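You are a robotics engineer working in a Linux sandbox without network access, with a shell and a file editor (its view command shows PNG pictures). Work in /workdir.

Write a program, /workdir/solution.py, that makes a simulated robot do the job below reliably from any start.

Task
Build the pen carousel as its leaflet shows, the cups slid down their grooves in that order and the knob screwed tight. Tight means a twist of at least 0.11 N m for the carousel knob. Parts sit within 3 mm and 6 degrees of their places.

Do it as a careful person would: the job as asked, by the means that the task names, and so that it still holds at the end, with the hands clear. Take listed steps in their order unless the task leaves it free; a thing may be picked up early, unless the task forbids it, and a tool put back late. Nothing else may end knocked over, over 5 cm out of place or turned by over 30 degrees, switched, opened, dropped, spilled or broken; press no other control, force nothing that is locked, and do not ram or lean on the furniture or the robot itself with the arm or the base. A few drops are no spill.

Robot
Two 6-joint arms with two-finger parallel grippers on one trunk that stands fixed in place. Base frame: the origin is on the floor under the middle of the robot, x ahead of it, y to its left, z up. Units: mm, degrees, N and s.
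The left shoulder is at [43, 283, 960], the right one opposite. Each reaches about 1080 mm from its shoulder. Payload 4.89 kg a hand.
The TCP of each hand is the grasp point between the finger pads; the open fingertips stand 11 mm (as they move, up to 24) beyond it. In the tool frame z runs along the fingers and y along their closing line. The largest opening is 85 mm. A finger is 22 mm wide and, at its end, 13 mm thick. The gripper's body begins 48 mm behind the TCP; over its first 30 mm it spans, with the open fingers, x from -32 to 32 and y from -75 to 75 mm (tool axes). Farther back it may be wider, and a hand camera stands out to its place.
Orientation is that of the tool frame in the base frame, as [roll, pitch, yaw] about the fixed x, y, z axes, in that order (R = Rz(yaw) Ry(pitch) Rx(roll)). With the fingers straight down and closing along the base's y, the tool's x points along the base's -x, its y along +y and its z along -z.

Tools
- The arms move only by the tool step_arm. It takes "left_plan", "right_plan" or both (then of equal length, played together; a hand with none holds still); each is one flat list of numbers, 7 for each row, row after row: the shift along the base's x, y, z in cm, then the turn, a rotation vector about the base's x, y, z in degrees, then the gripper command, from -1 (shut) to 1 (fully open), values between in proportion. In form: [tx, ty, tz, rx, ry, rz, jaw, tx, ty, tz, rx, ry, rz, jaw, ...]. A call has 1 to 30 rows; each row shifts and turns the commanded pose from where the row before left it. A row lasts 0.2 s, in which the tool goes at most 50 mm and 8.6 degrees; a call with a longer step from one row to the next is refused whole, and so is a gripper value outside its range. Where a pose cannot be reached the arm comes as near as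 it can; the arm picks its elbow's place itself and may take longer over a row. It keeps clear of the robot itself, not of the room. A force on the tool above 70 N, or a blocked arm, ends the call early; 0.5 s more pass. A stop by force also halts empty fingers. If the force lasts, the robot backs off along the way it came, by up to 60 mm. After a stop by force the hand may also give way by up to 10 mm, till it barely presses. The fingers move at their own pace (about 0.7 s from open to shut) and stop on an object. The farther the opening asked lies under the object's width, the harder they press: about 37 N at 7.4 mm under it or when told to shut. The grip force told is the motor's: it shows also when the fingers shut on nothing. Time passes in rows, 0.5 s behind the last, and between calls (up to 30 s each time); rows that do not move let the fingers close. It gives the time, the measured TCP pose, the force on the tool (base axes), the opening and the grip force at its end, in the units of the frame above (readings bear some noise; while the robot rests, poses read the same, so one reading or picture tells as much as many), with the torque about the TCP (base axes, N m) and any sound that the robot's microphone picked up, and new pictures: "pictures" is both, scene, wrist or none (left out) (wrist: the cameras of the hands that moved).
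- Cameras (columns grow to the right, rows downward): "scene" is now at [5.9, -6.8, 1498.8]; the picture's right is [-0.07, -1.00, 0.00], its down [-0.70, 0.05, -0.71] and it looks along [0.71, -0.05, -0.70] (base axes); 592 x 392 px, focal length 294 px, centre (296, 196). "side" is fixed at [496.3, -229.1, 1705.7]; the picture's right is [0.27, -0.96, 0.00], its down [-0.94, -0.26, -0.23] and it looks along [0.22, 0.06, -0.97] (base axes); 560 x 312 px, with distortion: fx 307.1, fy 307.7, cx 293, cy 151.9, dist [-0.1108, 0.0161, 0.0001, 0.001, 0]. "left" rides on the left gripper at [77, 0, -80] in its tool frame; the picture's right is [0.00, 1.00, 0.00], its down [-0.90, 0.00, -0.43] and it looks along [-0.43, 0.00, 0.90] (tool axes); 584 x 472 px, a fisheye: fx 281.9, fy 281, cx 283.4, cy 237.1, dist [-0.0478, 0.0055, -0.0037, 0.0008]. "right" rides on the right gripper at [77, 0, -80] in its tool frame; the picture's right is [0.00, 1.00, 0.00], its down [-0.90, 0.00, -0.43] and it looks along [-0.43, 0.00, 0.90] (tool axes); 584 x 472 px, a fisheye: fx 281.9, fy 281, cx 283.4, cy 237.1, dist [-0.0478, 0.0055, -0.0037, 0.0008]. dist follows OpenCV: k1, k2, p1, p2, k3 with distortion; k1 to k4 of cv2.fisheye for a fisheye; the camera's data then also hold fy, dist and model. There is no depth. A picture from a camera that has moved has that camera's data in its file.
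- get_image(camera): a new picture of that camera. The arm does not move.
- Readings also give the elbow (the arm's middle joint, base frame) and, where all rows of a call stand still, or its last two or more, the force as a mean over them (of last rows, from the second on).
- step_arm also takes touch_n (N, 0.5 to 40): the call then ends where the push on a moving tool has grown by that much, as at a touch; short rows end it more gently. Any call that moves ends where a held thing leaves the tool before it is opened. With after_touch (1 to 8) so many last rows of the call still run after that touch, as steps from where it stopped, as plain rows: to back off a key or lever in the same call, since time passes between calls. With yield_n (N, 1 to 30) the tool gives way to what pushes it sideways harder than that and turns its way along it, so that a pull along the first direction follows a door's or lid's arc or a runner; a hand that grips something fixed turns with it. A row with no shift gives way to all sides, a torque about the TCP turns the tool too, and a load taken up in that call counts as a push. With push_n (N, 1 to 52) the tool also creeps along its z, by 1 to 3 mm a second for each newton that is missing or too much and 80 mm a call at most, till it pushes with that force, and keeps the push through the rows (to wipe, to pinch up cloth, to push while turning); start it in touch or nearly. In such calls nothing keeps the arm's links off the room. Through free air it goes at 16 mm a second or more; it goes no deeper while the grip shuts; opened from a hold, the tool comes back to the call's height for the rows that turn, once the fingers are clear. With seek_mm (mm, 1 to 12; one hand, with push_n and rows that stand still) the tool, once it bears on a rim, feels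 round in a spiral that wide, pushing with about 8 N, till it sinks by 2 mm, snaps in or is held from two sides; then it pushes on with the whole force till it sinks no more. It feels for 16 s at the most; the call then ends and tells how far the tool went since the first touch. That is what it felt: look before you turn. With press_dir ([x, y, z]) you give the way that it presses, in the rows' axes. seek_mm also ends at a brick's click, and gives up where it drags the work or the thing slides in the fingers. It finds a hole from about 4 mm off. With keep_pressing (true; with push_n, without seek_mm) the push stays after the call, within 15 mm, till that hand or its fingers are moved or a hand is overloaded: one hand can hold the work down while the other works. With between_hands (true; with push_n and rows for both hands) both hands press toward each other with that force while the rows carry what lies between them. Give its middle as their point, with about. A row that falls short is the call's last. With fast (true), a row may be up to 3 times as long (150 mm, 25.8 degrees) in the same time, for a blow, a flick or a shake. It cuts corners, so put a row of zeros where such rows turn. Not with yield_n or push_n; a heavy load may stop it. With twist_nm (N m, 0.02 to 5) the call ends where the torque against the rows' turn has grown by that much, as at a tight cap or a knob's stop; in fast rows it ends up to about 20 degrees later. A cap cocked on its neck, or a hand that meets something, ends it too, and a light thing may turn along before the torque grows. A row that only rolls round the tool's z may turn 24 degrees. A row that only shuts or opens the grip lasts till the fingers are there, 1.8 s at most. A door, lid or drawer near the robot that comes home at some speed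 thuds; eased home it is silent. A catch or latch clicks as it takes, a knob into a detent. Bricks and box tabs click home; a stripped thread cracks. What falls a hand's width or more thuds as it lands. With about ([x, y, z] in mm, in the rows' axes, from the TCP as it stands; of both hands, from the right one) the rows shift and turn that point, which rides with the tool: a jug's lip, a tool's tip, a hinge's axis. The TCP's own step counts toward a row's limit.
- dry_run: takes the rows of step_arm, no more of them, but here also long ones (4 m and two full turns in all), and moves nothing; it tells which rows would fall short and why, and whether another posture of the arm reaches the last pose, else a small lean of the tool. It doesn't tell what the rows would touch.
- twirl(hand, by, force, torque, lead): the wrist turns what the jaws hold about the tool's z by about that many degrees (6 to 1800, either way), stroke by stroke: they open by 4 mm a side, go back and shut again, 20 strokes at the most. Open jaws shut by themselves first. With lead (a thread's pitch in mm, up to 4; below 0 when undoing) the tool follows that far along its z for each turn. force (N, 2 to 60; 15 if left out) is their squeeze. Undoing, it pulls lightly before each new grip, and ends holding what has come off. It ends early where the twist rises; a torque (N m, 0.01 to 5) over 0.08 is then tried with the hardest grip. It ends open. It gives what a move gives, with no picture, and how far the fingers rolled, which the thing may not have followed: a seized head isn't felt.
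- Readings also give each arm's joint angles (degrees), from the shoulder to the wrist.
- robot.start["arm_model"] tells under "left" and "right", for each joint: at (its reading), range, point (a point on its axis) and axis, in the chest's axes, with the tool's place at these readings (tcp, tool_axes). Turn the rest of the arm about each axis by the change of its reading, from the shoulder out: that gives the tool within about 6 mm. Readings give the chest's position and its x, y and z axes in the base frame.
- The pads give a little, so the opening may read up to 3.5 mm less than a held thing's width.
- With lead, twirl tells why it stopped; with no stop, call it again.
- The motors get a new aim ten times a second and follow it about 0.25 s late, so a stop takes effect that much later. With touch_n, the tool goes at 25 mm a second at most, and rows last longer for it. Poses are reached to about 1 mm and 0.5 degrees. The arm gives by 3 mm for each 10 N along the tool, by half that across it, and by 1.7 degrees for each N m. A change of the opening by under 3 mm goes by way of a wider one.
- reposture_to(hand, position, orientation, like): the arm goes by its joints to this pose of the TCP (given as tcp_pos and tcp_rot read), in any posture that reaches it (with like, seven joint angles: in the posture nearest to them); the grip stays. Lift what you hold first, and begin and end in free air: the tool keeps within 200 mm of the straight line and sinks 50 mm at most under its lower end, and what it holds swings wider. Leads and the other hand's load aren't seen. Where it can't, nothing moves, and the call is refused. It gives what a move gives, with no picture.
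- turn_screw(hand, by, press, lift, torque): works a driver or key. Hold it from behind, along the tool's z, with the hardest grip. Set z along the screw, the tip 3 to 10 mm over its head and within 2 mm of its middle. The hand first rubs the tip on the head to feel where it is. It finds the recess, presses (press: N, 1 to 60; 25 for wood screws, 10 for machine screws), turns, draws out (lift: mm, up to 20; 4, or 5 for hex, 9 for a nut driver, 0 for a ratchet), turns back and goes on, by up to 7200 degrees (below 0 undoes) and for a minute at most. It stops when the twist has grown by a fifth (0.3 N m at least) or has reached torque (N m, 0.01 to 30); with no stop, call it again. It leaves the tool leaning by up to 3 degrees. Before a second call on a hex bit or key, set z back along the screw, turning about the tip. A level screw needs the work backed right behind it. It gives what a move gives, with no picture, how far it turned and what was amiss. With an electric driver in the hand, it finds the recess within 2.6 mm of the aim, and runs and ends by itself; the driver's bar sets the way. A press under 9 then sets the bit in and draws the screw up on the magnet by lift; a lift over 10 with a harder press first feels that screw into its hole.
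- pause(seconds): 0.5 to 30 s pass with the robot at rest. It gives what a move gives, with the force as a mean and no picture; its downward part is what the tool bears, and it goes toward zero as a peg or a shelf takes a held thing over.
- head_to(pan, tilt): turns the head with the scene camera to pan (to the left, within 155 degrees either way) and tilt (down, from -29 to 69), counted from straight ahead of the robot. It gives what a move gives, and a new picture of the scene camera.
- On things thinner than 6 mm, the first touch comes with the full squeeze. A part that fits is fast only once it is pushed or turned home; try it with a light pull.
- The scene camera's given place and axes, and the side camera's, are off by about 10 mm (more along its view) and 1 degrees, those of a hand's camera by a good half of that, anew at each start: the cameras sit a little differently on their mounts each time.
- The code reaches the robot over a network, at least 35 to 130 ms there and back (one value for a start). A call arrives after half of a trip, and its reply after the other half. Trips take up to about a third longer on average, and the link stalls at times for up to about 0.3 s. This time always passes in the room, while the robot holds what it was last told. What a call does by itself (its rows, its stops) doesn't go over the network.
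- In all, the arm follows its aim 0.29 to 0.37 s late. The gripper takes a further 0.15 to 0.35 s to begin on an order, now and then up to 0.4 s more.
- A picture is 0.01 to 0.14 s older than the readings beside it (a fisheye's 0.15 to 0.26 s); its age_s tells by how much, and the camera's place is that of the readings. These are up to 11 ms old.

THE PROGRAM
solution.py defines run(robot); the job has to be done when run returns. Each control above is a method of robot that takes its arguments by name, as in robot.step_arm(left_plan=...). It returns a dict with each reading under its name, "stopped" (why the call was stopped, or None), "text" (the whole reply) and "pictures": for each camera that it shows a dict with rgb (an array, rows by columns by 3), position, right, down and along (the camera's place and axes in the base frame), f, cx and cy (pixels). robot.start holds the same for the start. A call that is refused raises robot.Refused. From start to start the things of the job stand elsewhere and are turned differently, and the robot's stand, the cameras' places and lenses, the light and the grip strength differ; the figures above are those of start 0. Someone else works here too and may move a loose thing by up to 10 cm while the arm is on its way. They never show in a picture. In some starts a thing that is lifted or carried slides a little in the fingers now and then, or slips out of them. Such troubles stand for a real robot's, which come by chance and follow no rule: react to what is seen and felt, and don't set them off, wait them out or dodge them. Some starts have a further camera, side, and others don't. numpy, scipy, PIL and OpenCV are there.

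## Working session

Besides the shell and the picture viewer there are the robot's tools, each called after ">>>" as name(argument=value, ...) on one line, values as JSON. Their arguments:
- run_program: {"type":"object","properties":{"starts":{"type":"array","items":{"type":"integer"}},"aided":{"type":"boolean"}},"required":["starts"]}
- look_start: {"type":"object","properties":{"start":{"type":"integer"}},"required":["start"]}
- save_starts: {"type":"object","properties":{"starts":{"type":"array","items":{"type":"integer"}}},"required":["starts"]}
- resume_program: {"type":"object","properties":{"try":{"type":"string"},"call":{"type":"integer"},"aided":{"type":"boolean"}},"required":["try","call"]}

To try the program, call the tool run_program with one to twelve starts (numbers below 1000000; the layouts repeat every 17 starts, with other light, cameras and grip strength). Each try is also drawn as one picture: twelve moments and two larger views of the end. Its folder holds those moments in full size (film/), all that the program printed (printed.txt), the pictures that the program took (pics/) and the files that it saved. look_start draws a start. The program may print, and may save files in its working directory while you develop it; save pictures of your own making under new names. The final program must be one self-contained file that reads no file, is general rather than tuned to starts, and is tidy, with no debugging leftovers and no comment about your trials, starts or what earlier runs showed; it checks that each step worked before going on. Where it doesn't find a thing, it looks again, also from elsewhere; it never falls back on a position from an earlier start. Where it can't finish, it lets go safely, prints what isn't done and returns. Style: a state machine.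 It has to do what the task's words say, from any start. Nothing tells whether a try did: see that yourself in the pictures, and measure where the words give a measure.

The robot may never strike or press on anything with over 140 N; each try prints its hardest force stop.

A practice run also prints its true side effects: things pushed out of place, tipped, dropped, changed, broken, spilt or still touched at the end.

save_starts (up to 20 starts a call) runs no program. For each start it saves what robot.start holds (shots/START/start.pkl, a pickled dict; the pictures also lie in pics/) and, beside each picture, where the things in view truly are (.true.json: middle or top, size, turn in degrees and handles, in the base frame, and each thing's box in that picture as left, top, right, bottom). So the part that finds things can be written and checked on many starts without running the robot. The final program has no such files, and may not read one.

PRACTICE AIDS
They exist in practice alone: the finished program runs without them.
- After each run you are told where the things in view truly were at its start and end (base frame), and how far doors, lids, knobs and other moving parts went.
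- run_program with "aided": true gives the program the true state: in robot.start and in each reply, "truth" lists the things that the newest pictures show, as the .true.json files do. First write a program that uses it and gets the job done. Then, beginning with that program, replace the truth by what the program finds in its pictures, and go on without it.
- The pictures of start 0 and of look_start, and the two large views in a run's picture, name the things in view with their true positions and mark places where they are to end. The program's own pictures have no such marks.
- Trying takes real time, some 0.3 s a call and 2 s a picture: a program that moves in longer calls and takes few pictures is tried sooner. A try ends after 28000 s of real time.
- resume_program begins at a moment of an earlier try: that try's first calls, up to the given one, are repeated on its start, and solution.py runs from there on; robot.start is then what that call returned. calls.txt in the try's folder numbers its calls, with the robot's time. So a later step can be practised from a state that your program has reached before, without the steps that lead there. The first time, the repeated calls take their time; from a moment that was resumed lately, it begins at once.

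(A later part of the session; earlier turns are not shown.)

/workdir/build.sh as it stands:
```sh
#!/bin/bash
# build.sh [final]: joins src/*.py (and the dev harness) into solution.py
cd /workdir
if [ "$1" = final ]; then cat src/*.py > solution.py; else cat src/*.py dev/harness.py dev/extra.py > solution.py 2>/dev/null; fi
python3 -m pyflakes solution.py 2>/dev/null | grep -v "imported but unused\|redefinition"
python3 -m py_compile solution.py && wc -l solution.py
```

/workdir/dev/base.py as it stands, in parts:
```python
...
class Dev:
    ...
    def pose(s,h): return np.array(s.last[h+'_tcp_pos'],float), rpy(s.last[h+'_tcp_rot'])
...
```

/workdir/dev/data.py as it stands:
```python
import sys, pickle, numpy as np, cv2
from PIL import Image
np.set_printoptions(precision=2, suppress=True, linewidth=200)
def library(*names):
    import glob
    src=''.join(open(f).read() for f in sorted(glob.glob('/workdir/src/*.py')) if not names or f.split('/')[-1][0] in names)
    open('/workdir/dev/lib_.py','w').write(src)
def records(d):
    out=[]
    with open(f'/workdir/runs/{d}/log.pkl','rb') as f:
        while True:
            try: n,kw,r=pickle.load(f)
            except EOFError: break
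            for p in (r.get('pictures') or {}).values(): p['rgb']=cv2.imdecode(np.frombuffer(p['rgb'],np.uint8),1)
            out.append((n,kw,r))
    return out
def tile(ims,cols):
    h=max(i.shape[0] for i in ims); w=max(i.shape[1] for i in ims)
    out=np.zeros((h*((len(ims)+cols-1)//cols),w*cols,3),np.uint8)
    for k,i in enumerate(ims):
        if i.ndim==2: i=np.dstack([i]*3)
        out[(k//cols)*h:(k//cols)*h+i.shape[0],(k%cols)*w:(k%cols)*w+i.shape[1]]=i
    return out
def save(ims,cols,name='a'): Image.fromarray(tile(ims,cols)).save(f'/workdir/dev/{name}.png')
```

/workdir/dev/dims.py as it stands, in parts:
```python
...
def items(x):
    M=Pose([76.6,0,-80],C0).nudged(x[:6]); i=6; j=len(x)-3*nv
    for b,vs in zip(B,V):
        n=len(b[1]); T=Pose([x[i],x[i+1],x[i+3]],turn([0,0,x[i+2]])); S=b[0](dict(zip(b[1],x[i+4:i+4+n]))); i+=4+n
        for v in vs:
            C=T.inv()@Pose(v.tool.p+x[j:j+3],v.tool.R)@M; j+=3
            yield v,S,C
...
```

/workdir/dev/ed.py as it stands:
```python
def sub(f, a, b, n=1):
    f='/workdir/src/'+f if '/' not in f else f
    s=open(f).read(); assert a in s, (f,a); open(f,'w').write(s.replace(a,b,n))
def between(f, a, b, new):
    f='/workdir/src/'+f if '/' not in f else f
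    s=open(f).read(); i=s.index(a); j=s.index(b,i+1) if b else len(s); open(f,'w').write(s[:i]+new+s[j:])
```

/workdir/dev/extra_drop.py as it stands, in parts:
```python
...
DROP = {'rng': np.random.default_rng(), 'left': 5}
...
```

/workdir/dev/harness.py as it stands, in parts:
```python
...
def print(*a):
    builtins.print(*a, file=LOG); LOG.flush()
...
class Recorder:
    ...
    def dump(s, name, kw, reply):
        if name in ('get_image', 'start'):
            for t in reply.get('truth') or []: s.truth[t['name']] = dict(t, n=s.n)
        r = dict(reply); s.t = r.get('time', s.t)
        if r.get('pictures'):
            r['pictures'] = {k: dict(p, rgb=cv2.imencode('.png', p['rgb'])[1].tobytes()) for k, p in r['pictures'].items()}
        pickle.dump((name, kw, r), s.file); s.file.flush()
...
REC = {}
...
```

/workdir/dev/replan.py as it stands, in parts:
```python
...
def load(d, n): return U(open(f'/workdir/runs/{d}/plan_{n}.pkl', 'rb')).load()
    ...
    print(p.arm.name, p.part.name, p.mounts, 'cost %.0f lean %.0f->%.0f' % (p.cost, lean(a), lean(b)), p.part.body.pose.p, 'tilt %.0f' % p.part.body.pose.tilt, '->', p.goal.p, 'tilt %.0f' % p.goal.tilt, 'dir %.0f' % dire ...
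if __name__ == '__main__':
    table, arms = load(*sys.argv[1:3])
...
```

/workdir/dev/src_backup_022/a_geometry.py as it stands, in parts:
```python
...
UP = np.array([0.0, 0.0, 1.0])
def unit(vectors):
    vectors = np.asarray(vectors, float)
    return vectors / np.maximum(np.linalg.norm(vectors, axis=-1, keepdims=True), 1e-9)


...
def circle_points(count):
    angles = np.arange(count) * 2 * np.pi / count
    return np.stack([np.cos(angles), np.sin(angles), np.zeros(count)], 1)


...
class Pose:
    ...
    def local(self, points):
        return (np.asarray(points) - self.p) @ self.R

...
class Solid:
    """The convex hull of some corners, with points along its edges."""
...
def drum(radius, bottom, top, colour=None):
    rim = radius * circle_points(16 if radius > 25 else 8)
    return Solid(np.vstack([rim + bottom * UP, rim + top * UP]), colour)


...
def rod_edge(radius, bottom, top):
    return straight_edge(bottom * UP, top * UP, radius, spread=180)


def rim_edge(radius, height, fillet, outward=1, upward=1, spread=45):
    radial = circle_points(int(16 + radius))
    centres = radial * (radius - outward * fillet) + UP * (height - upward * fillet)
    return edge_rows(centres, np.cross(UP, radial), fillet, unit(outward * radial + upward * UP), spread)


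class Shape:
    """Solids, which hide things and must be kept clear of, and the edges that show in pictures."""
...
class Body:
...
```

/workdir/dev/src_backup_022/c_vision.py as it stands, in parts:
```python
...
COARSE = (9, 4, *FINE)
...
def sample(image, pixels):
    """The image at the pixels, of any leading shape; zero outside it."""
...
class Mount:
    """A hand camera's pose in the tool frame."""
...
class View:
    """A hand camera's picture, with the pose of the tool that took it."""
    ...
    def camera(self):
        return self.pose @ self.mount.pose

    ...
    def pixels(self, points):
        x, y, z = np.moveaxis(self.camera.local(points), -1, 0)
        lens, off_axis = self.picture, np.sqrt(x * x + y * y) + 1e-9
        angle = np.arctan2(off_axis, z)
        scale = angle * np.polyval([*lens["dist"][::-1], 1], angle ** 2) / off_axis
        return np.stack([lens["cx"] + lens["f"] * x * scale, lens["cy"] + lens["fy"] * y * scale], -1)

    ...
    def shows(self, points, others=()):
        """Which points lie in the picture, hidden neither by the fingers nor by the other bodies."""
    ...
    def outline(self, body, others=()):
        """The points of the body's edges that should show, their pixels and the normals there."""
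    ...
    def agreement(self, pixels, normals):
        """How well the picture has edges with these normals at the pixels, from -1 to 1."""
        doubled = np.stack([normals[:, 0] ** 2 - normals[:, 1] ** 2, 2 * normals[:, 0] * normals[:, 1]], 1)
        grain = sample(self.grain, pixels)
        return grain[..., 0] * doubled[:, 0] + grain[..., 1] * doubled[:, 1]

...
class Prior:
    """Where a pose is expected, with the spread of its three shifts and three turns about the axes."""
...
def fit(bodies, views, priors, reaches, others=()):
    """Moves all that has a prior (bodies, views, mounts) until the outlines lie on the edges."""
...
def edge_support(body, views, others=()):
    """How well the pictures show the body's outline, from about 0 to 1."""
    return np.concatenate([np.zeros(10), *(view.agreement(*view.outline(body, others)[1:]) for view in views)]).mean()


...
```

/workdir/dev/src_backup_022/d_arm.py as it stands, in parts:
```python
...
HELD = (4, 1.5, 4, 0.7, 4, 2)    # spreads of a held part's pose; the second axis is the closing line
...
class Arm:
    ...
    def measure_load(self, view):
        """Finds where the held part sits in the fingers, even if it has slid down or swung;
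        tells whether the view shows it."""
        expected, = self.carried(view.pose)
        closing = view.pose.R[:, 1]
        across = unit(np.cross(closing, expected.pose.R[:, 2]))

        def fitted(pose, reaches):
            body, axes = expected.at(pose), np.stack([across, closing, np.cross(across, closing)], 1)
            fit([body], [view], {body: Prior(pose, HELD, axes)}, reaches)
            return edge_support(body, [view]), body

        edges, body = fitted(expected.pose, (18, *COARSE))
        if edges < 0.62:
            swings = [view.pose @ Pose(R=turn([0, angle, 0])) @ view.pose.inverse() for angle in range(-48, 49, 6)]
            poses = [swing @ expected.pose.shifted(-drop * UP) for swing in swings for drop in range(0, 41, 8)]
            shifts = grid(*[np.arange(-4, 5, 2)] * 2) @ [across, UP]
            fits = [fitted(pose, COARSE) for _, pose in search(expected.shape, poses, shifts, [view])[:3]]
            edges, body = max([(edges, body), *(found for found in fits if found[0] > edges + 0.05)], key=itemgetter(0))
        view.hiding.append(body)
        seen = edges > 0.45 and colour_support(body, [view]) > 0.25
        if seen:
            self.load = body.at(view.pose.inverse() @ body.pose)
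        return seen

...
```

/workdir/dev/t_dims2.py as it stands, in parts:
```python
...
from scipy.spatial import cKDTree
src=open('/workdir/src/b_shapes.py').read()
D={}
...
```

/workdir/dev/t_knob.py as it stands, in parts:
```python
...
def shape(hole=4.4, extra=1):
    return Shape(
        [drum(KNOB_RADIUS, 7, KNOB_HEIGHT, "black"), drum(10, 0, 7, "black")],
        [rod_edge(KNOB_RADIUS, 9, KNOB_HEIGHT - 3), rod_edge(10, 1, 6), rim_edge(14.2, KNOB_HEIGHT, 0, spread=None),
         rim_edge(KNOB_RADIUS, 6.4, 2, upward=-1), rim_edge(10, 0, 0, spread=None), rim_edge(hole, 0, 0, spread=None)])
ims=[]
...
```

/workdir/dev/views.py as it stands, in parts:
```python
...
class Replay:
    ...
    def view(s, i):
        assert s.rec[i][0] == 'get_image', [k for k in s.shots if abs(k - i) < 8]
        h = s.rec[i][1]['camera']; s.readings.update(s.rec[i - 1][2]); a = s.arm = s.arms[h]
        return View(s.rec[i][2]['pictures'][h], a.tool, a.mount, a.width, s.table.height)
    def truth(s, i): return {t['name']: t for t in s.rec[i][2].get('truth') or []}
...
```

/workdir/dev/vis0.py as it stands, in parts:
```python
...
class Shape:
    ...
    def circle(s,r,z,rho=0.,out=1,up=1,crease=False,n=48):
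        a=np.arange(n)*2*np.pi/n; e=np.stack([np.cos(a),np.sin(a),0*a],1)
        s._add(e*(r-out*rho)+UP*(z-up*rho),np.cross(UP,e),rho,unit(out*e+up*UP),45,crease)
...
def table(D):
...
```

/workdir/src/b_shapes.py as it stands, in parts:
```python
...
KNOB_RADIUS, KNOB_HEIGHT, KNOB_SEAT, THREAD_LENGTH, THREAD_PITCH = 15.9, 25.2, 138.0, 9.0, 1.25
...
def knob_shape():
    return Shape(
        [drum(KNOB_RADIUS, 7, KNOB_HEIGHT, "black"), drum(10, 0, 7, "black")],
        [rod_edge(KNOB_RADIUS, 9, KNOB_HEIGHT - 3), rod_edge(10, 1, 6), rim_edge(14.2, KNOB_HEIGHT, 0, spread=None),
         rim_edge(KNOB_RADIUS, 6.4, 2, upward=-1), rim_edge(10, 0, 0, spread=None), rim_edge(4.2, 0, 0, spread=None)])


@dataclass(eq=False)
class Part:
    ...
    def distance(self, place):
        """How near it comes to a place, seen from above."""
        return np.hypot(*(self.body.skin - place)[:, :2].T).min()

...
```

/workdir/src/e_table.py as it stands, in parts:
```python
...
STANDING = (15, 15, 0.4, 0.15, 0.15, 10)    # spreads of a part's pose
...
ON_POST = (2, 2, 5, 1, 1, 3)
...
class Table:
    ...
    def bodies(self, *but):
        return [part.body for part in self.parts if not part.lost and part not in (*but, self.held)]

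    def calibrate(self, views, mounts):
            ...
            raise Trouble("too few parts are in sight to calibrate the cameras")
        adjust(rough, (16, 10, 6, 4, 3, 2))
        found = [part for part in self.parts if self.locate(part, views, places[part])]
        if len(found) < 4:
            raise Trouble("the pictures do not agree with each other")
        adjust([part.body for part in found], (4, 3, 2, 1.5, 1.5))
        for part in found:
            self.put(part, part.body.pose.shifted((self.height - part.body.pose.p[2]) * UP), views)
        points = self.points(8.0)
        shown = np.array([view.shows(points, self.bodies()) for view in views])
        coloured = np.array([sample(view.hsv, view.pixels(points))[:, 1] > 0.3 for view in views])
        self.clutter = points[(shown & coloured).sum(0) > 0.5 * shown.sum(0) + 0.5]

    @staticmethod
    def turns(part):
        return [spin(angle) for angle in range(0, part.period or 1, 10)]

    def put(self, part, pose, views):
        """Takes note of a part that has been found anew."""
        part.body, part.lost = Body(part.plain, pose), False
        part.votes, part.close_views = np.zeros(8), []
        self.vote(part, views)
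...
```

View /workdir/dev/a.png

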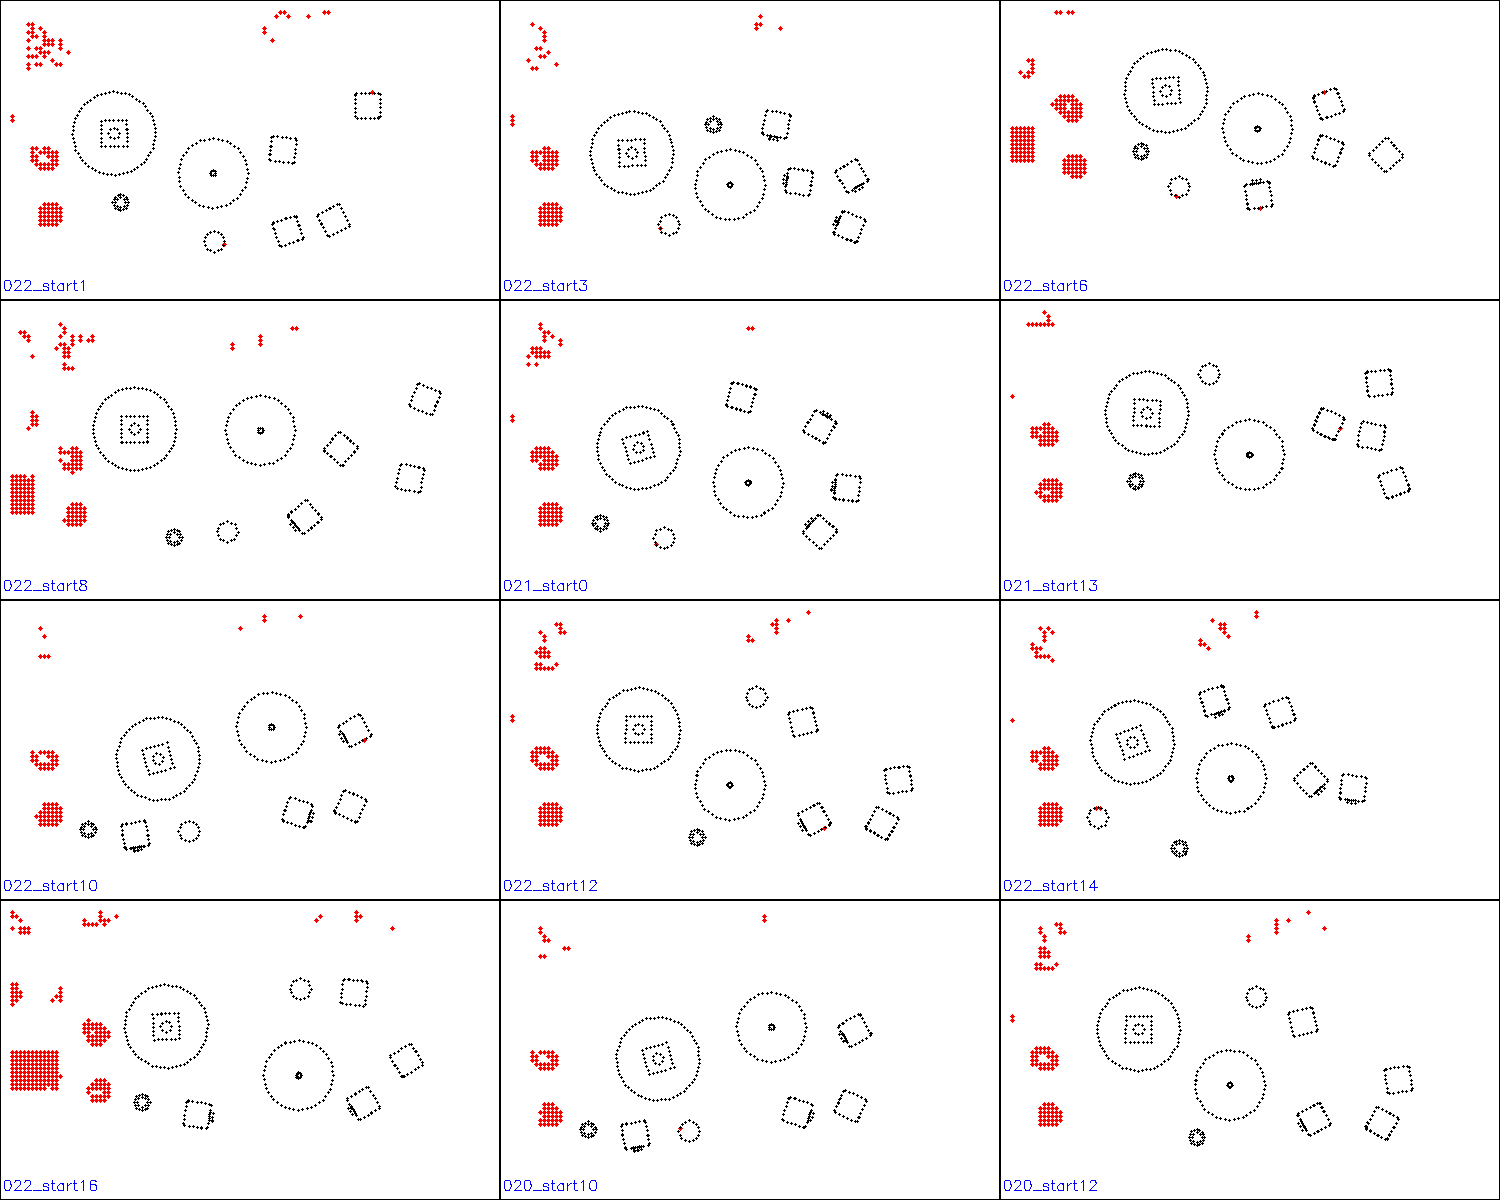

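```bash
cd /workdir && cat > /tmp/e1.py <<'EOF'
from ed import *
between('src/e_table.py', '        points = self.points(8.0)', '    @staticmethod', '''        self.map_clutter(views)

    def map_clutter(self, views):
        points = self.points(8.0)
        shown = np.array([view.shows(points, self.bodies()) for view in views])
        coloured = np.array([sample(view.hsv, view.pixels(points))[:, 1] > 0.3 for view in views])
        points = points[(shown & coloured).sum(0) > 0.5 * shown.sum(0) + 0.5]
        self.clutter = points[np.all([body.shape.distance(body.pose.local(points)) > 8 for body in self.bodies()], 0)]

''')
sub('src/d_arm.py', '''            edges, body = max([(edges, body), *(found for found in fits if found[0] > edges + 0.05)], key=itemgetter(0))
''', '''            better = [found for found in fits if found[0] > max(edges + 0.05, 0.56)]
            edges, body = max(better, key=itemgetter(0), default=(edges, body))
''')
EOF
PYTHONPATH=dev python3 /tmp/e1.py; grep -h "   load" runs/02[012]_*/trace.txt | sed 's/\[ */[/g' | awk '{gsub(/\[/,"",$3); printf "%.1f\n", $3}' | sort | uniq -c; grep "   load" runs/02[012]_*/trace.txt | sed 's/\[ */[/g' | awk '{x=$4; gsub(/\[/,"",x); if (x<0.56) print}' | cut -c1-200 | head -40
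```

```text
      1 -0.0
      1 0.1
      1 0.3
      7 0.4
     25 0.5
     36 0.6
     46 0.7
    257 0.8
     13 0.9
runs/020_start10/trace.txt:   load True [0.48 0.8 ] at [-1.31 -0.64 90.49] step [1.23  1.38 -1.87  0.58 -0.93 -1.52] w 50.1 ERR [0.5 0.6 5.9] yaw -0.9 tilt 1.4/1
runs/020_start10/trace.txt:   load True [0.45 0.73] at [-1.27 -0.47 87.82] step [-0.14  0.06  2.67  0.26  0.05  0.34] w 50.1 ERR [-0.2 -0.1  8.9] yaw -0.7 tilt 0.4/1
runs/020_start14/trace.txt:   load True [0.54 0.84] at [0.66  0.25 27.84] step [-0.03 -0.12  0.14 -0.02  0.17 -0.  ] w 30.8 ERR [0.2  0.3 -1.1] yaw 0.0 tilt 0.5/1
runs/020_start16/trace.txt:   load True [0.53 0.91] at [-1.17  0.16 28.41] step [0.53 -0.2  -0.3  -0.06  0.7   0.01] w 31.1 ERR [0.7  0.6 -0.5] yaw 0.0 tilt 0.9/0
runs/020_start3/trace.txt:   load True [0.49 0.82] at [-0.11  0.32 28.26] step [0.42  0.61 -0.51  0.54  0.5  -0.04] w 31.9 ERR [0.4 -0.2 -0.8] yaw 0.0 tilt 0.8/1
runs/020_start3/trace.txt:   load True [0.52 0.91] at [0.08  0.25 26.84] step [0.05  0.62 -0.47  0.05  0.71 -0.02] w 31.9 ERR [0.7  0.4 -0.5] yaw 0.0 tilt 0.8/1
runs/020_start3/trace.txt:   load True [0.53 0.83] at [0.22  0.38 26.68] step [-0.17  0.09  0.16  0.23  0.26 -0.01] w 31.9 ERR [0.7 0.7 0. ] yaw 0.0 tilt 0.7/1
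runs/020_start6/trace.txt:   load True [0.54 0.88] at [-0.16  0.23 28.5 ] step [-0.34 -0.1  -0.11 -0.52 -0.24  0.01] w 31.5 ERR [-0.3  0.1 -1. ] yaw 0.0 tilt 0.7/0
runs/020_start6/trace.txt:   load True [0.55 0.83] at [0.08  0.19 28.42] step [0.1  -0.22  0.08 -0.4  -0.3   0.02] w 31.5 ERR [-0.9  0.4 -0.8] yaw 0.0 tilt 0.8/0
runs/020_start8/trace.txt:   load True [0.55 0.92] at [1.51 -0.01 27.3 ] step [0.3  -1.6   0.65 -3.75 -2.4   0.17] w 31.5 ERR [-0.4 -0.9 -0.2] yaw 0.0 tilt 4.8/0
runs/020_start8/trace.txt:   load True [0.53 0.86] at [1.27  0.23 27.69] step [-0.35  0.12 -0.37 -0.39 -0.16  0.  ] w 31.5 ERR [-0.5 -0.7 -0.4] yaw 0.0 tilt 0.5/4
runs/021_start0/trace.txt:   load False [0.27 0.61] at [0.78  0.54 99.06] step [-1.64  3.24 -6.3  -0.56 -0.69  0.35] w 21.7 ERR [2.3 -3.1 32.8] yaw -0.2 tilt 0.3/0
runs/021_start0/trace.txt:   load False [-0.    0.12] at [0.78  0.54 99.06] step [0.46 -0.21  1.57 -1.08 -1.05 -0.31] w 21.3 ERR [8.2 -36.3  21.2] yaw 6.1 tilt 0.2/39
runs/021_start11/trace.txt:   load True [0.48 0.58] at [-0.27 -0.19 98.45] step [-0.22  0.19  0.51  0.01  0.05 -0.47] w 20.9 ERR [-0.1  0.6  0.2] yaw -25.3 tilt 0.5/1
runs/021_start11/trace.txt:   load True [0.44 0.52] at [-0.23 -0.13 98.4 ] step [-0.02  0.08  0.06  0.    0.02  0.05] w 20.9 ERR [-0.1  0.4  0.8] yaw -25.2 tilt 0.1/0
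runs/021_start11/trace.txt:   load True [0.5  0.79] at [-2.48 -1.   99.38] step [-0.62 -1.02  0.19 -1.12  0.82 -1.88] w 50.0 ERR [-0.1  0.3 11.2] yaw -2.2 tilt 1.3/0
runs/021_start11/trace.txt:   load True [0.53 0.83] at [-4.6   0.62 97.18] step [1.34 -2.36  2.14 -0.97 -0.7   2.75] w 50.0 ERR [0.5 -1.3 13.6] yaw 0.6 tilt 0.9/2
runs/021_start11/trace.txt:   load True [0.48 0.84] at [-5.47  0.56 96.27] step [-0.21 -0.89  0.87 -0.68  0.18  0.18] w 50.0 ERR [0.1 -1.6 14.6] yaw 1.0 tilt 0.4/2
runs/021_start11/trace.txt:   load True [0.47 0.73] at [-1.17  0.33 88.32] step [1.02  0.13 -0.25 -0.15 -1.17 -0.68] w 49.8 ERR [0.9  0.2 16.3] yaw -0.2 tilt 0.8/1
runs/021_start11/trace.txt:   load False [0.37 0.62] at [0.58  0.52 75.12] step [1.02  0.53  1.43  0.86 -1.16 -0.84] w 49.9 ERR [-0.5 -0.3 17.3] yaw -0.1 tilt 0.4/1
runs/021_start11/trace.txt:   load False [0.39 0.51] at [0.58  0.52 75.12] step [0.6  -0.32 -1.83  0.   -0.81 -0.07] w 49.9 ERR [-1.   0.3 17.2] yaw -0.2 tilt 0.5/1
runs/021_start11/trace.txt:   load True [0.52 0.88] at [-0.51  0.46 25.95] step [-0.29  0.33  3.03 -0.13  0.07 -0.  ] w 31.0 ERR [0.9  0.1 -0.8] yaw 0.0 tilt 0.1/1
runs/021_start13/trace.txt:   load False [0.1 0.4] at [0.02  -0.61 165.33] step [1.11 -1.66 -0.56 -0.72 -0.29 -0.29] w 7.3 ERR [-15.8   6.8  -2.1] yaw -8.5 tilt 0.3/16
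runs/021_start2/trace.txt:   load True [0.47 0.76] at [0.81 -0.03 68.84] step [-0.71  0.18 -4.59 -0.18  0.81 -0.47] w 50.0 ERR [-0.2  0.5  3.3] yaw -0.4 tilt 1.0/0
runs/021_start9/trace.txt:   load True [0.48 0.85] at [19.18 -0.95 99.67] step [-0.07 -0.49 -2.05 -0.32  0.4  -1.27] w 50.0 ERR [0.3 -0.6  4.3] yaw -0.9 tilt 0.5/0
runs/021_start9/trace.txt:   load True [0.54 0.88] at [-0.99 -0.08 29.04] step [-0.01 -0.04 -0.   -0.08  0.03  0.  ] w 31.8 ERR [0.9 -0.1 -1.5] yaw 0.0 tilt 0.2/1
runs/022_start1/trace.txt:   load True [0.54 0.86] at [0.02  0.33 28.08] step [1.96 -1.87  1.66 -3.62 -3.83 -0.02] w 32.1 ERR [-0.3  0.  -0.5] yaw 0.0 tilt 1.5/1
runs/022_start10/trace.txt:   load True [0.46 0.89] at [-0.49  0.25 28.09] step [-0.42  0.48  0.62  2.9   1.62  0.12] w 31.4 ERR [-0.7  0.5 -1.6] yaw 0.0 tilt 0.8/0
runs/022_start10/trace.txt:   load True [0.45 0.82] at [-0.64  0.33 28.17] step [-0.26  0.27 -0.92 -0.53 -0.28 -0.02] w 31.4 ERR [-0.8  0.1 -1.6] yaw 0.0 tilt 0.3/1
runs/022_start12/trace.txt:   load True [0.5  0.85] at [4.11  0.43 31.27] step [-4.61  2.91  3.41  1.25  3.86 -0.06] w 32.1 ERR [-0.4  0.6 -3.4] yaw 0.0 tilt 1.5/166
runs/022_start12/trace.txt:   load False [0.46 -1.  ] at [-0.18 -0.39 28.24] step [-0.52 -0.01  2.07  2.84 -1.65  0.01] w 31.6 ERR [-0.5 -1.4 -0.9] yaw 0.0 tilt 0.1/180
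runs/022_start12/trace.txt:   load True [0.42 0.56] at [-48.17  -0.21  42.22] step [0.19  1.35 -0.71  1.31 -1.44  0.15] w 31.6 ERR [25.8  26.6 -19.6] yaw 0.0 tilt 48.8/180
runs/022_start12/trace.txt:   load False [0.43 -1.  ] at [-48.17  -0.21  42.22] step [-2.65 -1.94 -0.28 -2.33  5.23  0.4 ] w 30.7 ERR [-8.9  -3.5 -40.8] yaw 0.0 tilt 0.3/131
runs/022_start12/trace.txt:   load True [0.45 0.82] at [0.19  0.26 28.28] step [-0.1   1.11  1.44  0.93  0.    0.01] w 30.8 ERR [0.7 -0.7 -1.2] yaw 0.0 tilt 1.4/1
runs/022_start12/trace.txt:   load True [0.44 0.81] at [0.52  0.18 28.04] step [0.26  2.84  3.38  0.3   0.13 -0.22] w 30.8 ERR [0.6  0.1 -1.6] yaw 0.0 tilt 0.6/1
runs/022_start14/trace.txt:   load True [0.51 0.88] at [-0.52  0.11 28.68] step [0.77 -1.83  2.65 -0.32 -0.08  0.27] w 31.4 ERR [-0.7  0.2 -1. ] yaw 0.0 tilt 0.9/0
runs/022_start14/trace.txt:   load True [0.55 0.88] at [-0.43  0.15 28.66] step [1.87 -2.07  1.63 -4.27 -3.85  0.  ] w 31.4 ERR [-0.8  0.8 -1.1] yaw 0.0 tilt 0.4/1
runs/022_start3/trace.txt:   load True [0.41 0.82] at [0.19  0.25 29.  ] step [-0.77  0.89 -2.41 -2.82 -2.76 -0.04] w 31.3 ERR [-0.9  0.6 -1.3] yaw 0.0 tilt 0.6/0
```

```bash
cd /workdir/dev; cat > t_hk.py <<'EOF'
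"""collects close views of the knob: (run, i, kind, view, true centre)"""
exec(open('views.py').read())
import pickle
out=[]
for d in sys.argv[2:]:
    try: R=Replay(d)
    except Exception as e: print(d,e); continue
    for i in R.shots[10:]:
        t=R.truth(i).get('carousel knob')
        if not t or t['tilt']>6: continue
        v=R.view(i); c=np.array(t['centre'],float)
        if np.linalg.norm(c-v.camera.p)>200: continue
        kind='held' if 27<R.arm.width<34 else 'post' if c[2]>860 else 'table'
        out.append((d,i,kind,v.picture,v.pose.p,v.pose.R,v.mount.pose.p,v.mount.pose.R,R.arm.width,R.table.height,c))
pickle.dump(out,open(sys.argv[1],'wb'))
EOF
A=$(ls -d ../runs/020_* ../runs/021_start{9,11} | sed 's/.*\///'); B=$(ls -d ../runs/022_start{1,10,12,14,6} ../runs/01[6-8]_* 2>/dev/null | sed 's/.*\///'); echo $A; echo $B; (python3 t_hk.py /tmp/k1.pkl $A & python3 t_hk.py /tmp/k2.pkl $B; wait); ls -la /tmp/k?.pkl
```

```text
020_start10 020_start12 020_start14 020_start15 020_start16 020_start3 020_start6 020_start8 021_start11 021_start9
016_start0 016_start1 017_start0 017_start1 017_start2 018_start3 018_start4 018_start5 018_start6 018_start7 018_start8 022_start1 022_start10 022_start12 022_start14 022_start6
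-rw-r--r-- 1 agent agent 61252396 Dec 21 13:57 /tmp/k1.pkl
-rw-r--r-- 1 agent agent 54630252 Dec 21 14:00 /tmp/k2.pkl
```

```bash
cd /workdir/dev; cat > t_hk2.py <<'EOF'
exec(open('views.py').read())
import pickle
D=pickle.load(open('/tmp/k1.pkl','rb'))+pickle.load(open('/tmp/k2.pkl','rb'))
V=[(d,i,kind,View(pic,Pose(p,R),Mount(Pose(mp,mR)),w,h),c) for d,i,kind,pic,p,R,mp,mR,w,h,c in D]
def test(S,label,show=None):
    res={}; ims=[]
    for d,i,kind,v,c in V:
        pose=Pose(c-12.7*UP); b=Body(S,pose)
        closing=v.pose.R[:,1]; across=unit(np.cross(closing,UP)); axes=np.stack([across,closing,np.cross(across,closing)],1)
        pr={'held':Prior(pose,HELD,axes),'post':Prior(pose,ON_POST),'table':Prior(Pose([*c[:2],v.table]),STANDING)}[kind]
        fit([b],[v],{b:pr},COARSE); e=edge_support(b,[v]); err=b.pose.p+12.7*UP-c
        res.setdefault(kind,[]).append([e,err@across,err@closing,err[2],b.pose.tilt])
        if show==kind:
            x,y=v.pixels(c[None])[0].round().astype(int); r=int(282*24/np.linalg.norm(c-v.camera.p))
            im=cv2.resize((255*(v.picture['rgb'][y-r:y+r,x-r:x+r]/255.)**0.55).astype(np.uint8),(400,400),interpolation=cv2.INTER_CUBIC)
            _,px,nr=v.outline(b)
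            for p,a in zip(px,v.agreement(px,nr)): cv2.circle(im,tuple(((p+.5-[x-r,y-r])*200/r).astype(int)),2,(0,255,0) if a>0.5 else (255,0,0),-1)
            ims.append((e,im[::-1,::-1]))
    print(label)
    for k,r in res.items():
        r=np.array(r); print('  ',k,len(r),'support',np.percentile(r[:,0],[0,10,50,90]),'mean',r[:,1:].mean(0),'sd',r[:,1:].std(0))
    if show: ims.sort(key=itemgetter(0)); save([m for _,m in ims[:4]+ims[len(ims)//2:len(ims)//2+2]+ims[-2:]],4)
if __name__=='__main__': test(knob_shape(),'now','held')
EOF
python3 t_hk2.py
```

```text
now
   table 41 support [0.   0.53 0.72 0.77] mean [ 0.26  0.07 -0.7   0.02] sd [0.41 0.77 0.4  0.02]
   held 36 support [0.48 0.49 0.55 0.63] mean [ 0.15  0.36 -0.66  0.98] sd [0.52 0.3  0.66 0.7 ]
   post 63 support [0.54 0.59 0.65 0.7 ] mean [ 0.27  0.29 -0.73  0.69] sd [0.3  0.33 0.5  0.18]
```

View /workdir/dev/a.png

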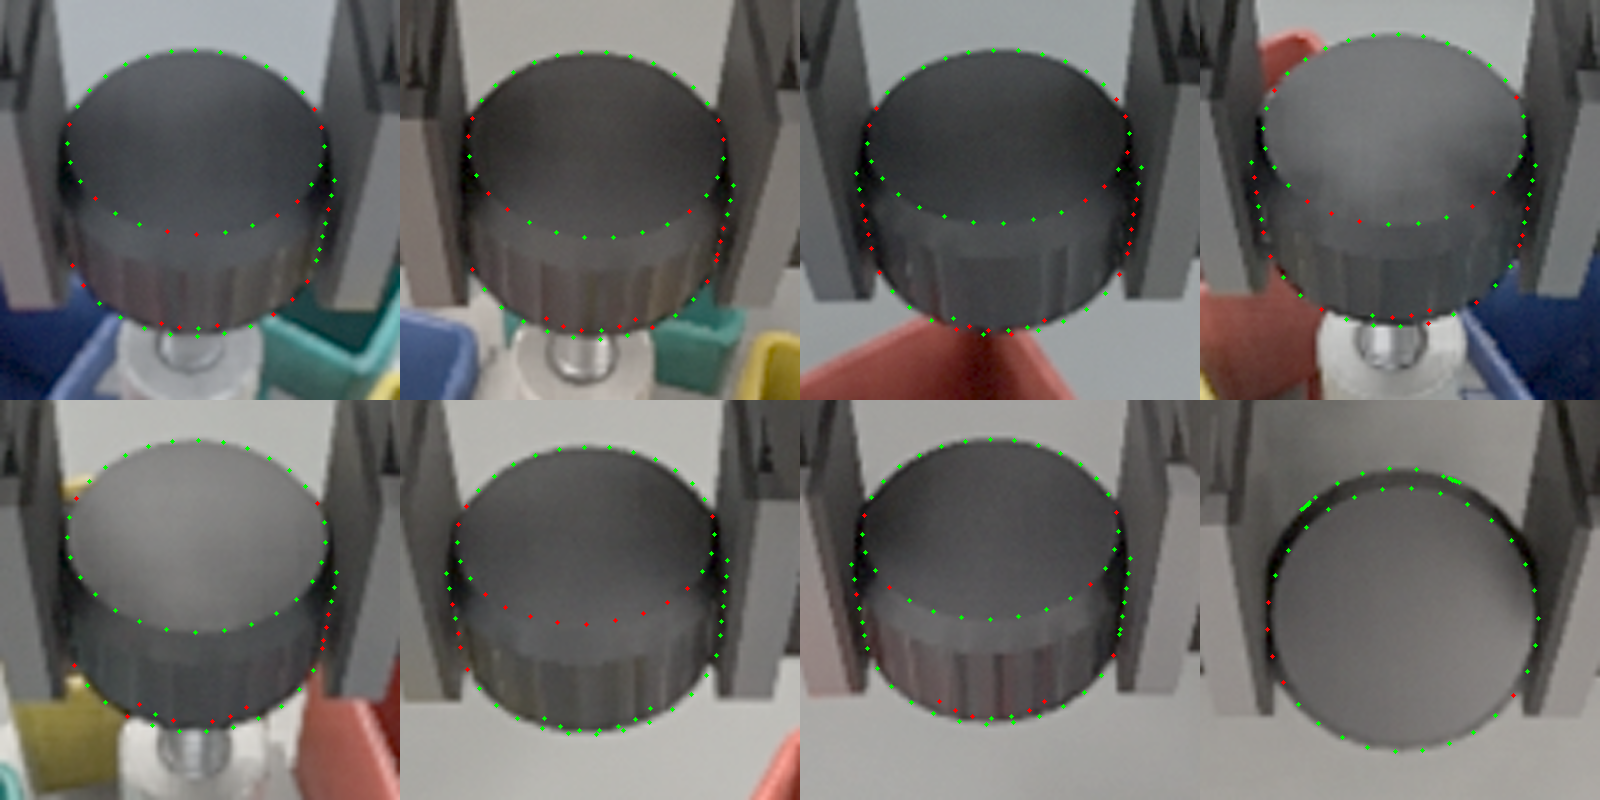

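```bash
cd /workdir/dev; cat > t_hk3.py <<'EOF'
__name__='x'
exec(open('t_hk2.py').read())
def lathe(profile,colour,n=16): return Solid(np.vstack([r*circle_points(n)+z*UP for r,z in profile]),colour)
def shape(zb=7,rs=KNOB_RADIUS,top=14.2,extra=[],low=(6.4,2)):
    return Shape([lathe([(rs,zb),(rs,KNOB_HEIGHT)],'black'),drum(10,0,zb,'black')],
        [rod_edge(KNOB_RADIUS, 9, KNOB_HEIGHT - 3), rod_edge(10, 1, 6), rim_edge(top, KNOB_HEIGHT, 0, spread=None),
         rim_edge(KNOB_RADIUS, *low, upward=-1), rim_edge(10, 0, 0, spread=None), rim_edge(4.2, 0, 0, spread=None)]+extra)
test(shape(),'16')
test(shape(zb=6),'zb6')
test(shape(zb=6,extra=[rim_edge(KNOB_RADIUS,22,0)]),'shoulder')
test(shape(zb=6,low=(7.5,0.5)),'low')
test(shape(zb=6),'zb6','table')
EOF
python3 t_hk3.py
```

```text
16
   table 41 support [0.   0.53 0.72 0.77] mean [ 0.34  0.08 -0.7   0.02] sd [0.66 0.76 0.4  0.02]
   held 36 support [0.5  0.52 0.57 0.66] mean [ 0.36  0.39 -0.8   0.71] sd [0.38 0.31 0.65 0.41]
   post 63 support [0.61 0.61 0.67 0.72] mean [ 0.28  0.29 -0.74  0.68] sd [0.3  0.33 0.5  0.17]
zb6
   table 41 support [0.   0.53 0.72 0.77] mean [ 0.4   0.   -0.7   0.02] sd [0.71 0.96 0.4  0.02]
   held 36 support [0.5  0.52 0.57 0.65] mean [ 0.51  0.39 -0.86  0.65] sd [0.37 0.31 0.65 0.55]
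   post 63 support [0.6  0.61 0.66 0.72] mean [ 0.33  0.29 -0.77  0.61] sd [0.33 0.33 0.5  0.14]
shoulder
   table 41 support [0.   0.57 0.74 0.8 ] mean [ 0.32  0.06 -0.69  0.02] sd [0.65 0.77 0.41 0.02]
   held 36 support [0.51 0.52 0.56 0.64] mean [ 0.52  0.41 -0.94  0.65] sd [0.37 0.32 0.43 0.55]
   post 63 support [0.61 0.64 0.68 0.73] mean [ 0.25  0.29 -0.66  0.64] sd [0.32 0.32 0.5  0.14]
low
   table 41 support [0.   0.53 0.72 0.77] mean [ 0.35  0.07 -0.71  0.02] sd [0.63 0.8  0.4  0.02]
   held 36 support [0.49 0.52 0.57 0.65] mean [ 0.58  0.39 -0.91  0.6 ] sd [0.37 0.31 0.66 0.55]
   post 63 support [0.6  0.61 0.66 0.72] mean [ 0.37  0.28 -0.8   0.59] sd [0.32 0.33 0.5  0.13]Traceback (most recent call last):
  File "/workdir/dev/t_hk3.py", line 12, in <module>
    test(shape(zb=6),'zb6','table')
    ~~~~^^^^^^^^^^^^^^^^^^^^^^^^^^^
  File "<string>", line 15, in test
cv2.error: OpenCV(4.12.0) /io/opencv/modules/imgproc/src/resize.cpp:4208: error: (-215:Assertion failed) !ssize.empty() in function 'resize'
```

View /workdir/dev/a.png

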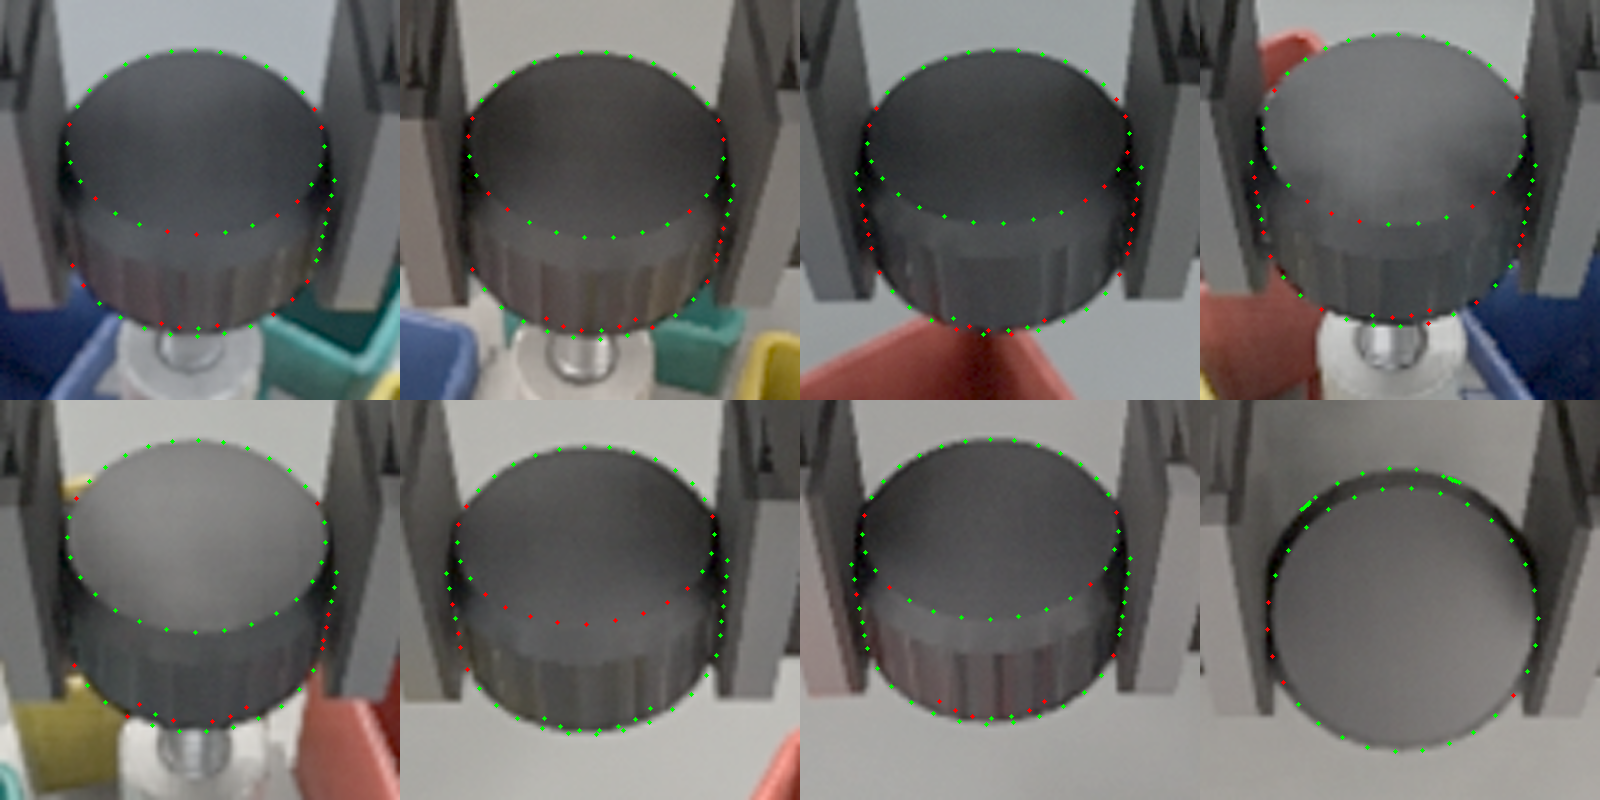

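```bash
cd /workdir && cat > /tmp/e1.py <<'EOF'
from ed import *
sub('src/a_geometry.py', '16 if radius > 25 else 8', '16 if radius > 15 else 8')
between('src/b_shapes.py', '        [rod_edge(KNOB_RADIUS, 9', '@dataclass', '''        [rim_edge(14.2, KNOB_HEIGHT, 0, spread=None), rim_edge(KNOB_RADIUS, KNOB_HEIGHT - 3, 0),
         rod_edge(KNOB_RADIUS, 9, KNOB_HEIGHT - 3), rim_edge(KNOB_RADIUS, 6.4, 2, upward=-1),
         rod_edge(10, 1, 6), rim_edge(10, 0, 0, spread=None), rim_edge(4.2, 0, 0, spread=None)])


''')
sub('src/d_arm.py', 'seen = edges > 0.45', 'seen = edges > 0.4')
EOF
PYTHONPATH=dev python3 /tmp/e1.py; cd dev; python3 t_hk2.py; cd ..; cp dev/extra_drop.py dev/extra.py; cat >> dev/extra.py <<'EOF'
DROP_EVERY = 120; DROP_PARTS = {'turntable', 'knob'}; DROP['left'] = 2; DROP['done'] = []
def drop_here(p):
    t = REC['job'].table; name = t.held.name; r = np.hypot(*(p - t.base.body.pose.p)[:2])
    ok = name not in DROP['done'] and (p[2] > 815 and r < 110 if name == 'turntable' else p[2] > 800)
    if ok: DROP['done'].append(name)
    return ok
EOF
./build.sh; cat dev/mocks.sh; FAST=1 timeout 550 dev/mocks.sh f23 1 0.001 0.3 2 5 9 13 2>&1 | tail
```

```text
now
   table 41 support [0.   0.57 0.74 0.8 ] mean [ 0.38 -0.01 -0.72  0.02] sd [0.71 0.95 0.41 0.02]
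   held 36 support [0.51 0.51 0.57 0.64] mean [ 0.38  0.4  -0.89  0.69] sd [0.38 0.32 0.4  0.43]
   post 63 support [0.61 0.64 0.69 0.73] mean [ 0.22  0.29 -0.66  0.7 ] sd [0.3  0.32 0.49 0.17]
2003 solution.py
#!/bin/bash
# mocks.sh NAME SEED SLIP MOVE layouts...
n=$1; seed=$2; slip=$3; move=$4; shift 4; rm -rf /workdir/runs/${n}_start*
printf "%s\n" "$@" | xargs -P 2 -I{} python3 /workdir/dev/mock.py $n {} $seed $slip $move > /dev/null
```

```bash
cd /workdir; python3 dev/judge.py f23 | grep -v vantage | cut -c1-170 | head -60
```

```text
== f23_start19 END t=673 calls  RESULT ok
   0 MOCK moved foot [684. -62. 730.]
   44 MOCK moved ring [ 712. -220.  730.]
   44 The ring is not where it was.
   105 plan right red cup mounts=False cost 26 lean 0->0 roll -102->2 from [ 666. -270.  730.] to [ 720. -287.  730.] cpu 2.4
   224 plan right knob mounts=False cost 62 lean 12->12 roll 13->16 from [682.  63. 730.] to [696. 100. 730.] cpu 6.3
   226 MOCK moved knob [698. 131. 730.]
   226 The knob is not where it was.
   249 DROP knob from [684. -32. 901.]
   249 MOCK knob fell 171 to [678.  39. 746.] tilt 90
   249 mate: forced drop
   253 plan right foot mounts=False cost 23 lean 0->0 roll -32->-28 from [684. -62. 730.] to [ 684. -116.  730.] cpu 27.1
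   272 plan right knob mounts=False cost 144 lean 45->45 roll -29->64 from [678.  39. 746.] to [660.  52. 730.] cpu 6.0
== f23_start22 END t=712 calls  RESULT ok
   44 MOCK moved ring [678.  -4. 730.]
   44 The ring is not where it was.
   75 MOCK moved turntable [859.  97. 730.]
   75 The turntable is not where it was.
   97 DROP turntable from [774. -60. 901.]
   97 MOCK turntable fell 171 to [849.  53. 730.] tilt 0
   97 mate: forced drop
   240 DROP knob from [765. -33. 901.]
   240 MOCK knob fell 152 to [729.  12. 755.] tilt 180
   240 carry: forced drop
   248 plan right foot mounts=False cost 23 lean 0->0 roll -1->4 from [765. -78. 730.] to [ 768. -140.  730.] cpu 91.4
   267 plan left knob mounts=False cost 145 lean 45->45 roll 27->41 from [729.  12. 755.] to [742.  24. 746.] cpu 38.3
   286 MOCK touch hand-table [743.  25. 754.]
   292 plan left knob mounts=False cost 149 lean 47->45 roll -111->-108 from [742.  24. 746.] to [732.  16. 730.] cpu 6.6
== f23_start26 END t=588 calls  RESULT ok
   0 MOCK moved foot [ 691. -117.  730.]
   68 MOCK moved turntable [746.  98. 730.]
   68 The turntable is not where it was.
   128 MOCK moved yellow cup [ 736. -341.  730.]
   128 MOCK moved yellow cup [ 764. -293.  730.]
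   128 The yellow cup is not where it was.
   224 MOCK slide
   224 DROP knob from [685.  -7. 870.]
   224 MOCK knob fell 142 to [685.  19. 730.] tilt 0
   224 carry: forced drop
== f23_start30 END t=623 calls  RESULT ok
   0 MOCK moved foot [753. -50. 730.]
   44 MOCK moved ring [893. -89. 730.]
   44 The ring is not where it was.
   98 DROP turntable from [787.   1. 901.]
   98 MOCK turntable fell 171 to [830.  90. 730.] tilt 0
   98 mate: forced drop
   242 DROP knob from [798.  58. 881.]
   242 MOCK knob fell 152 to [702.  96. 730.] tilt 0
   242 carry: forced drop
```

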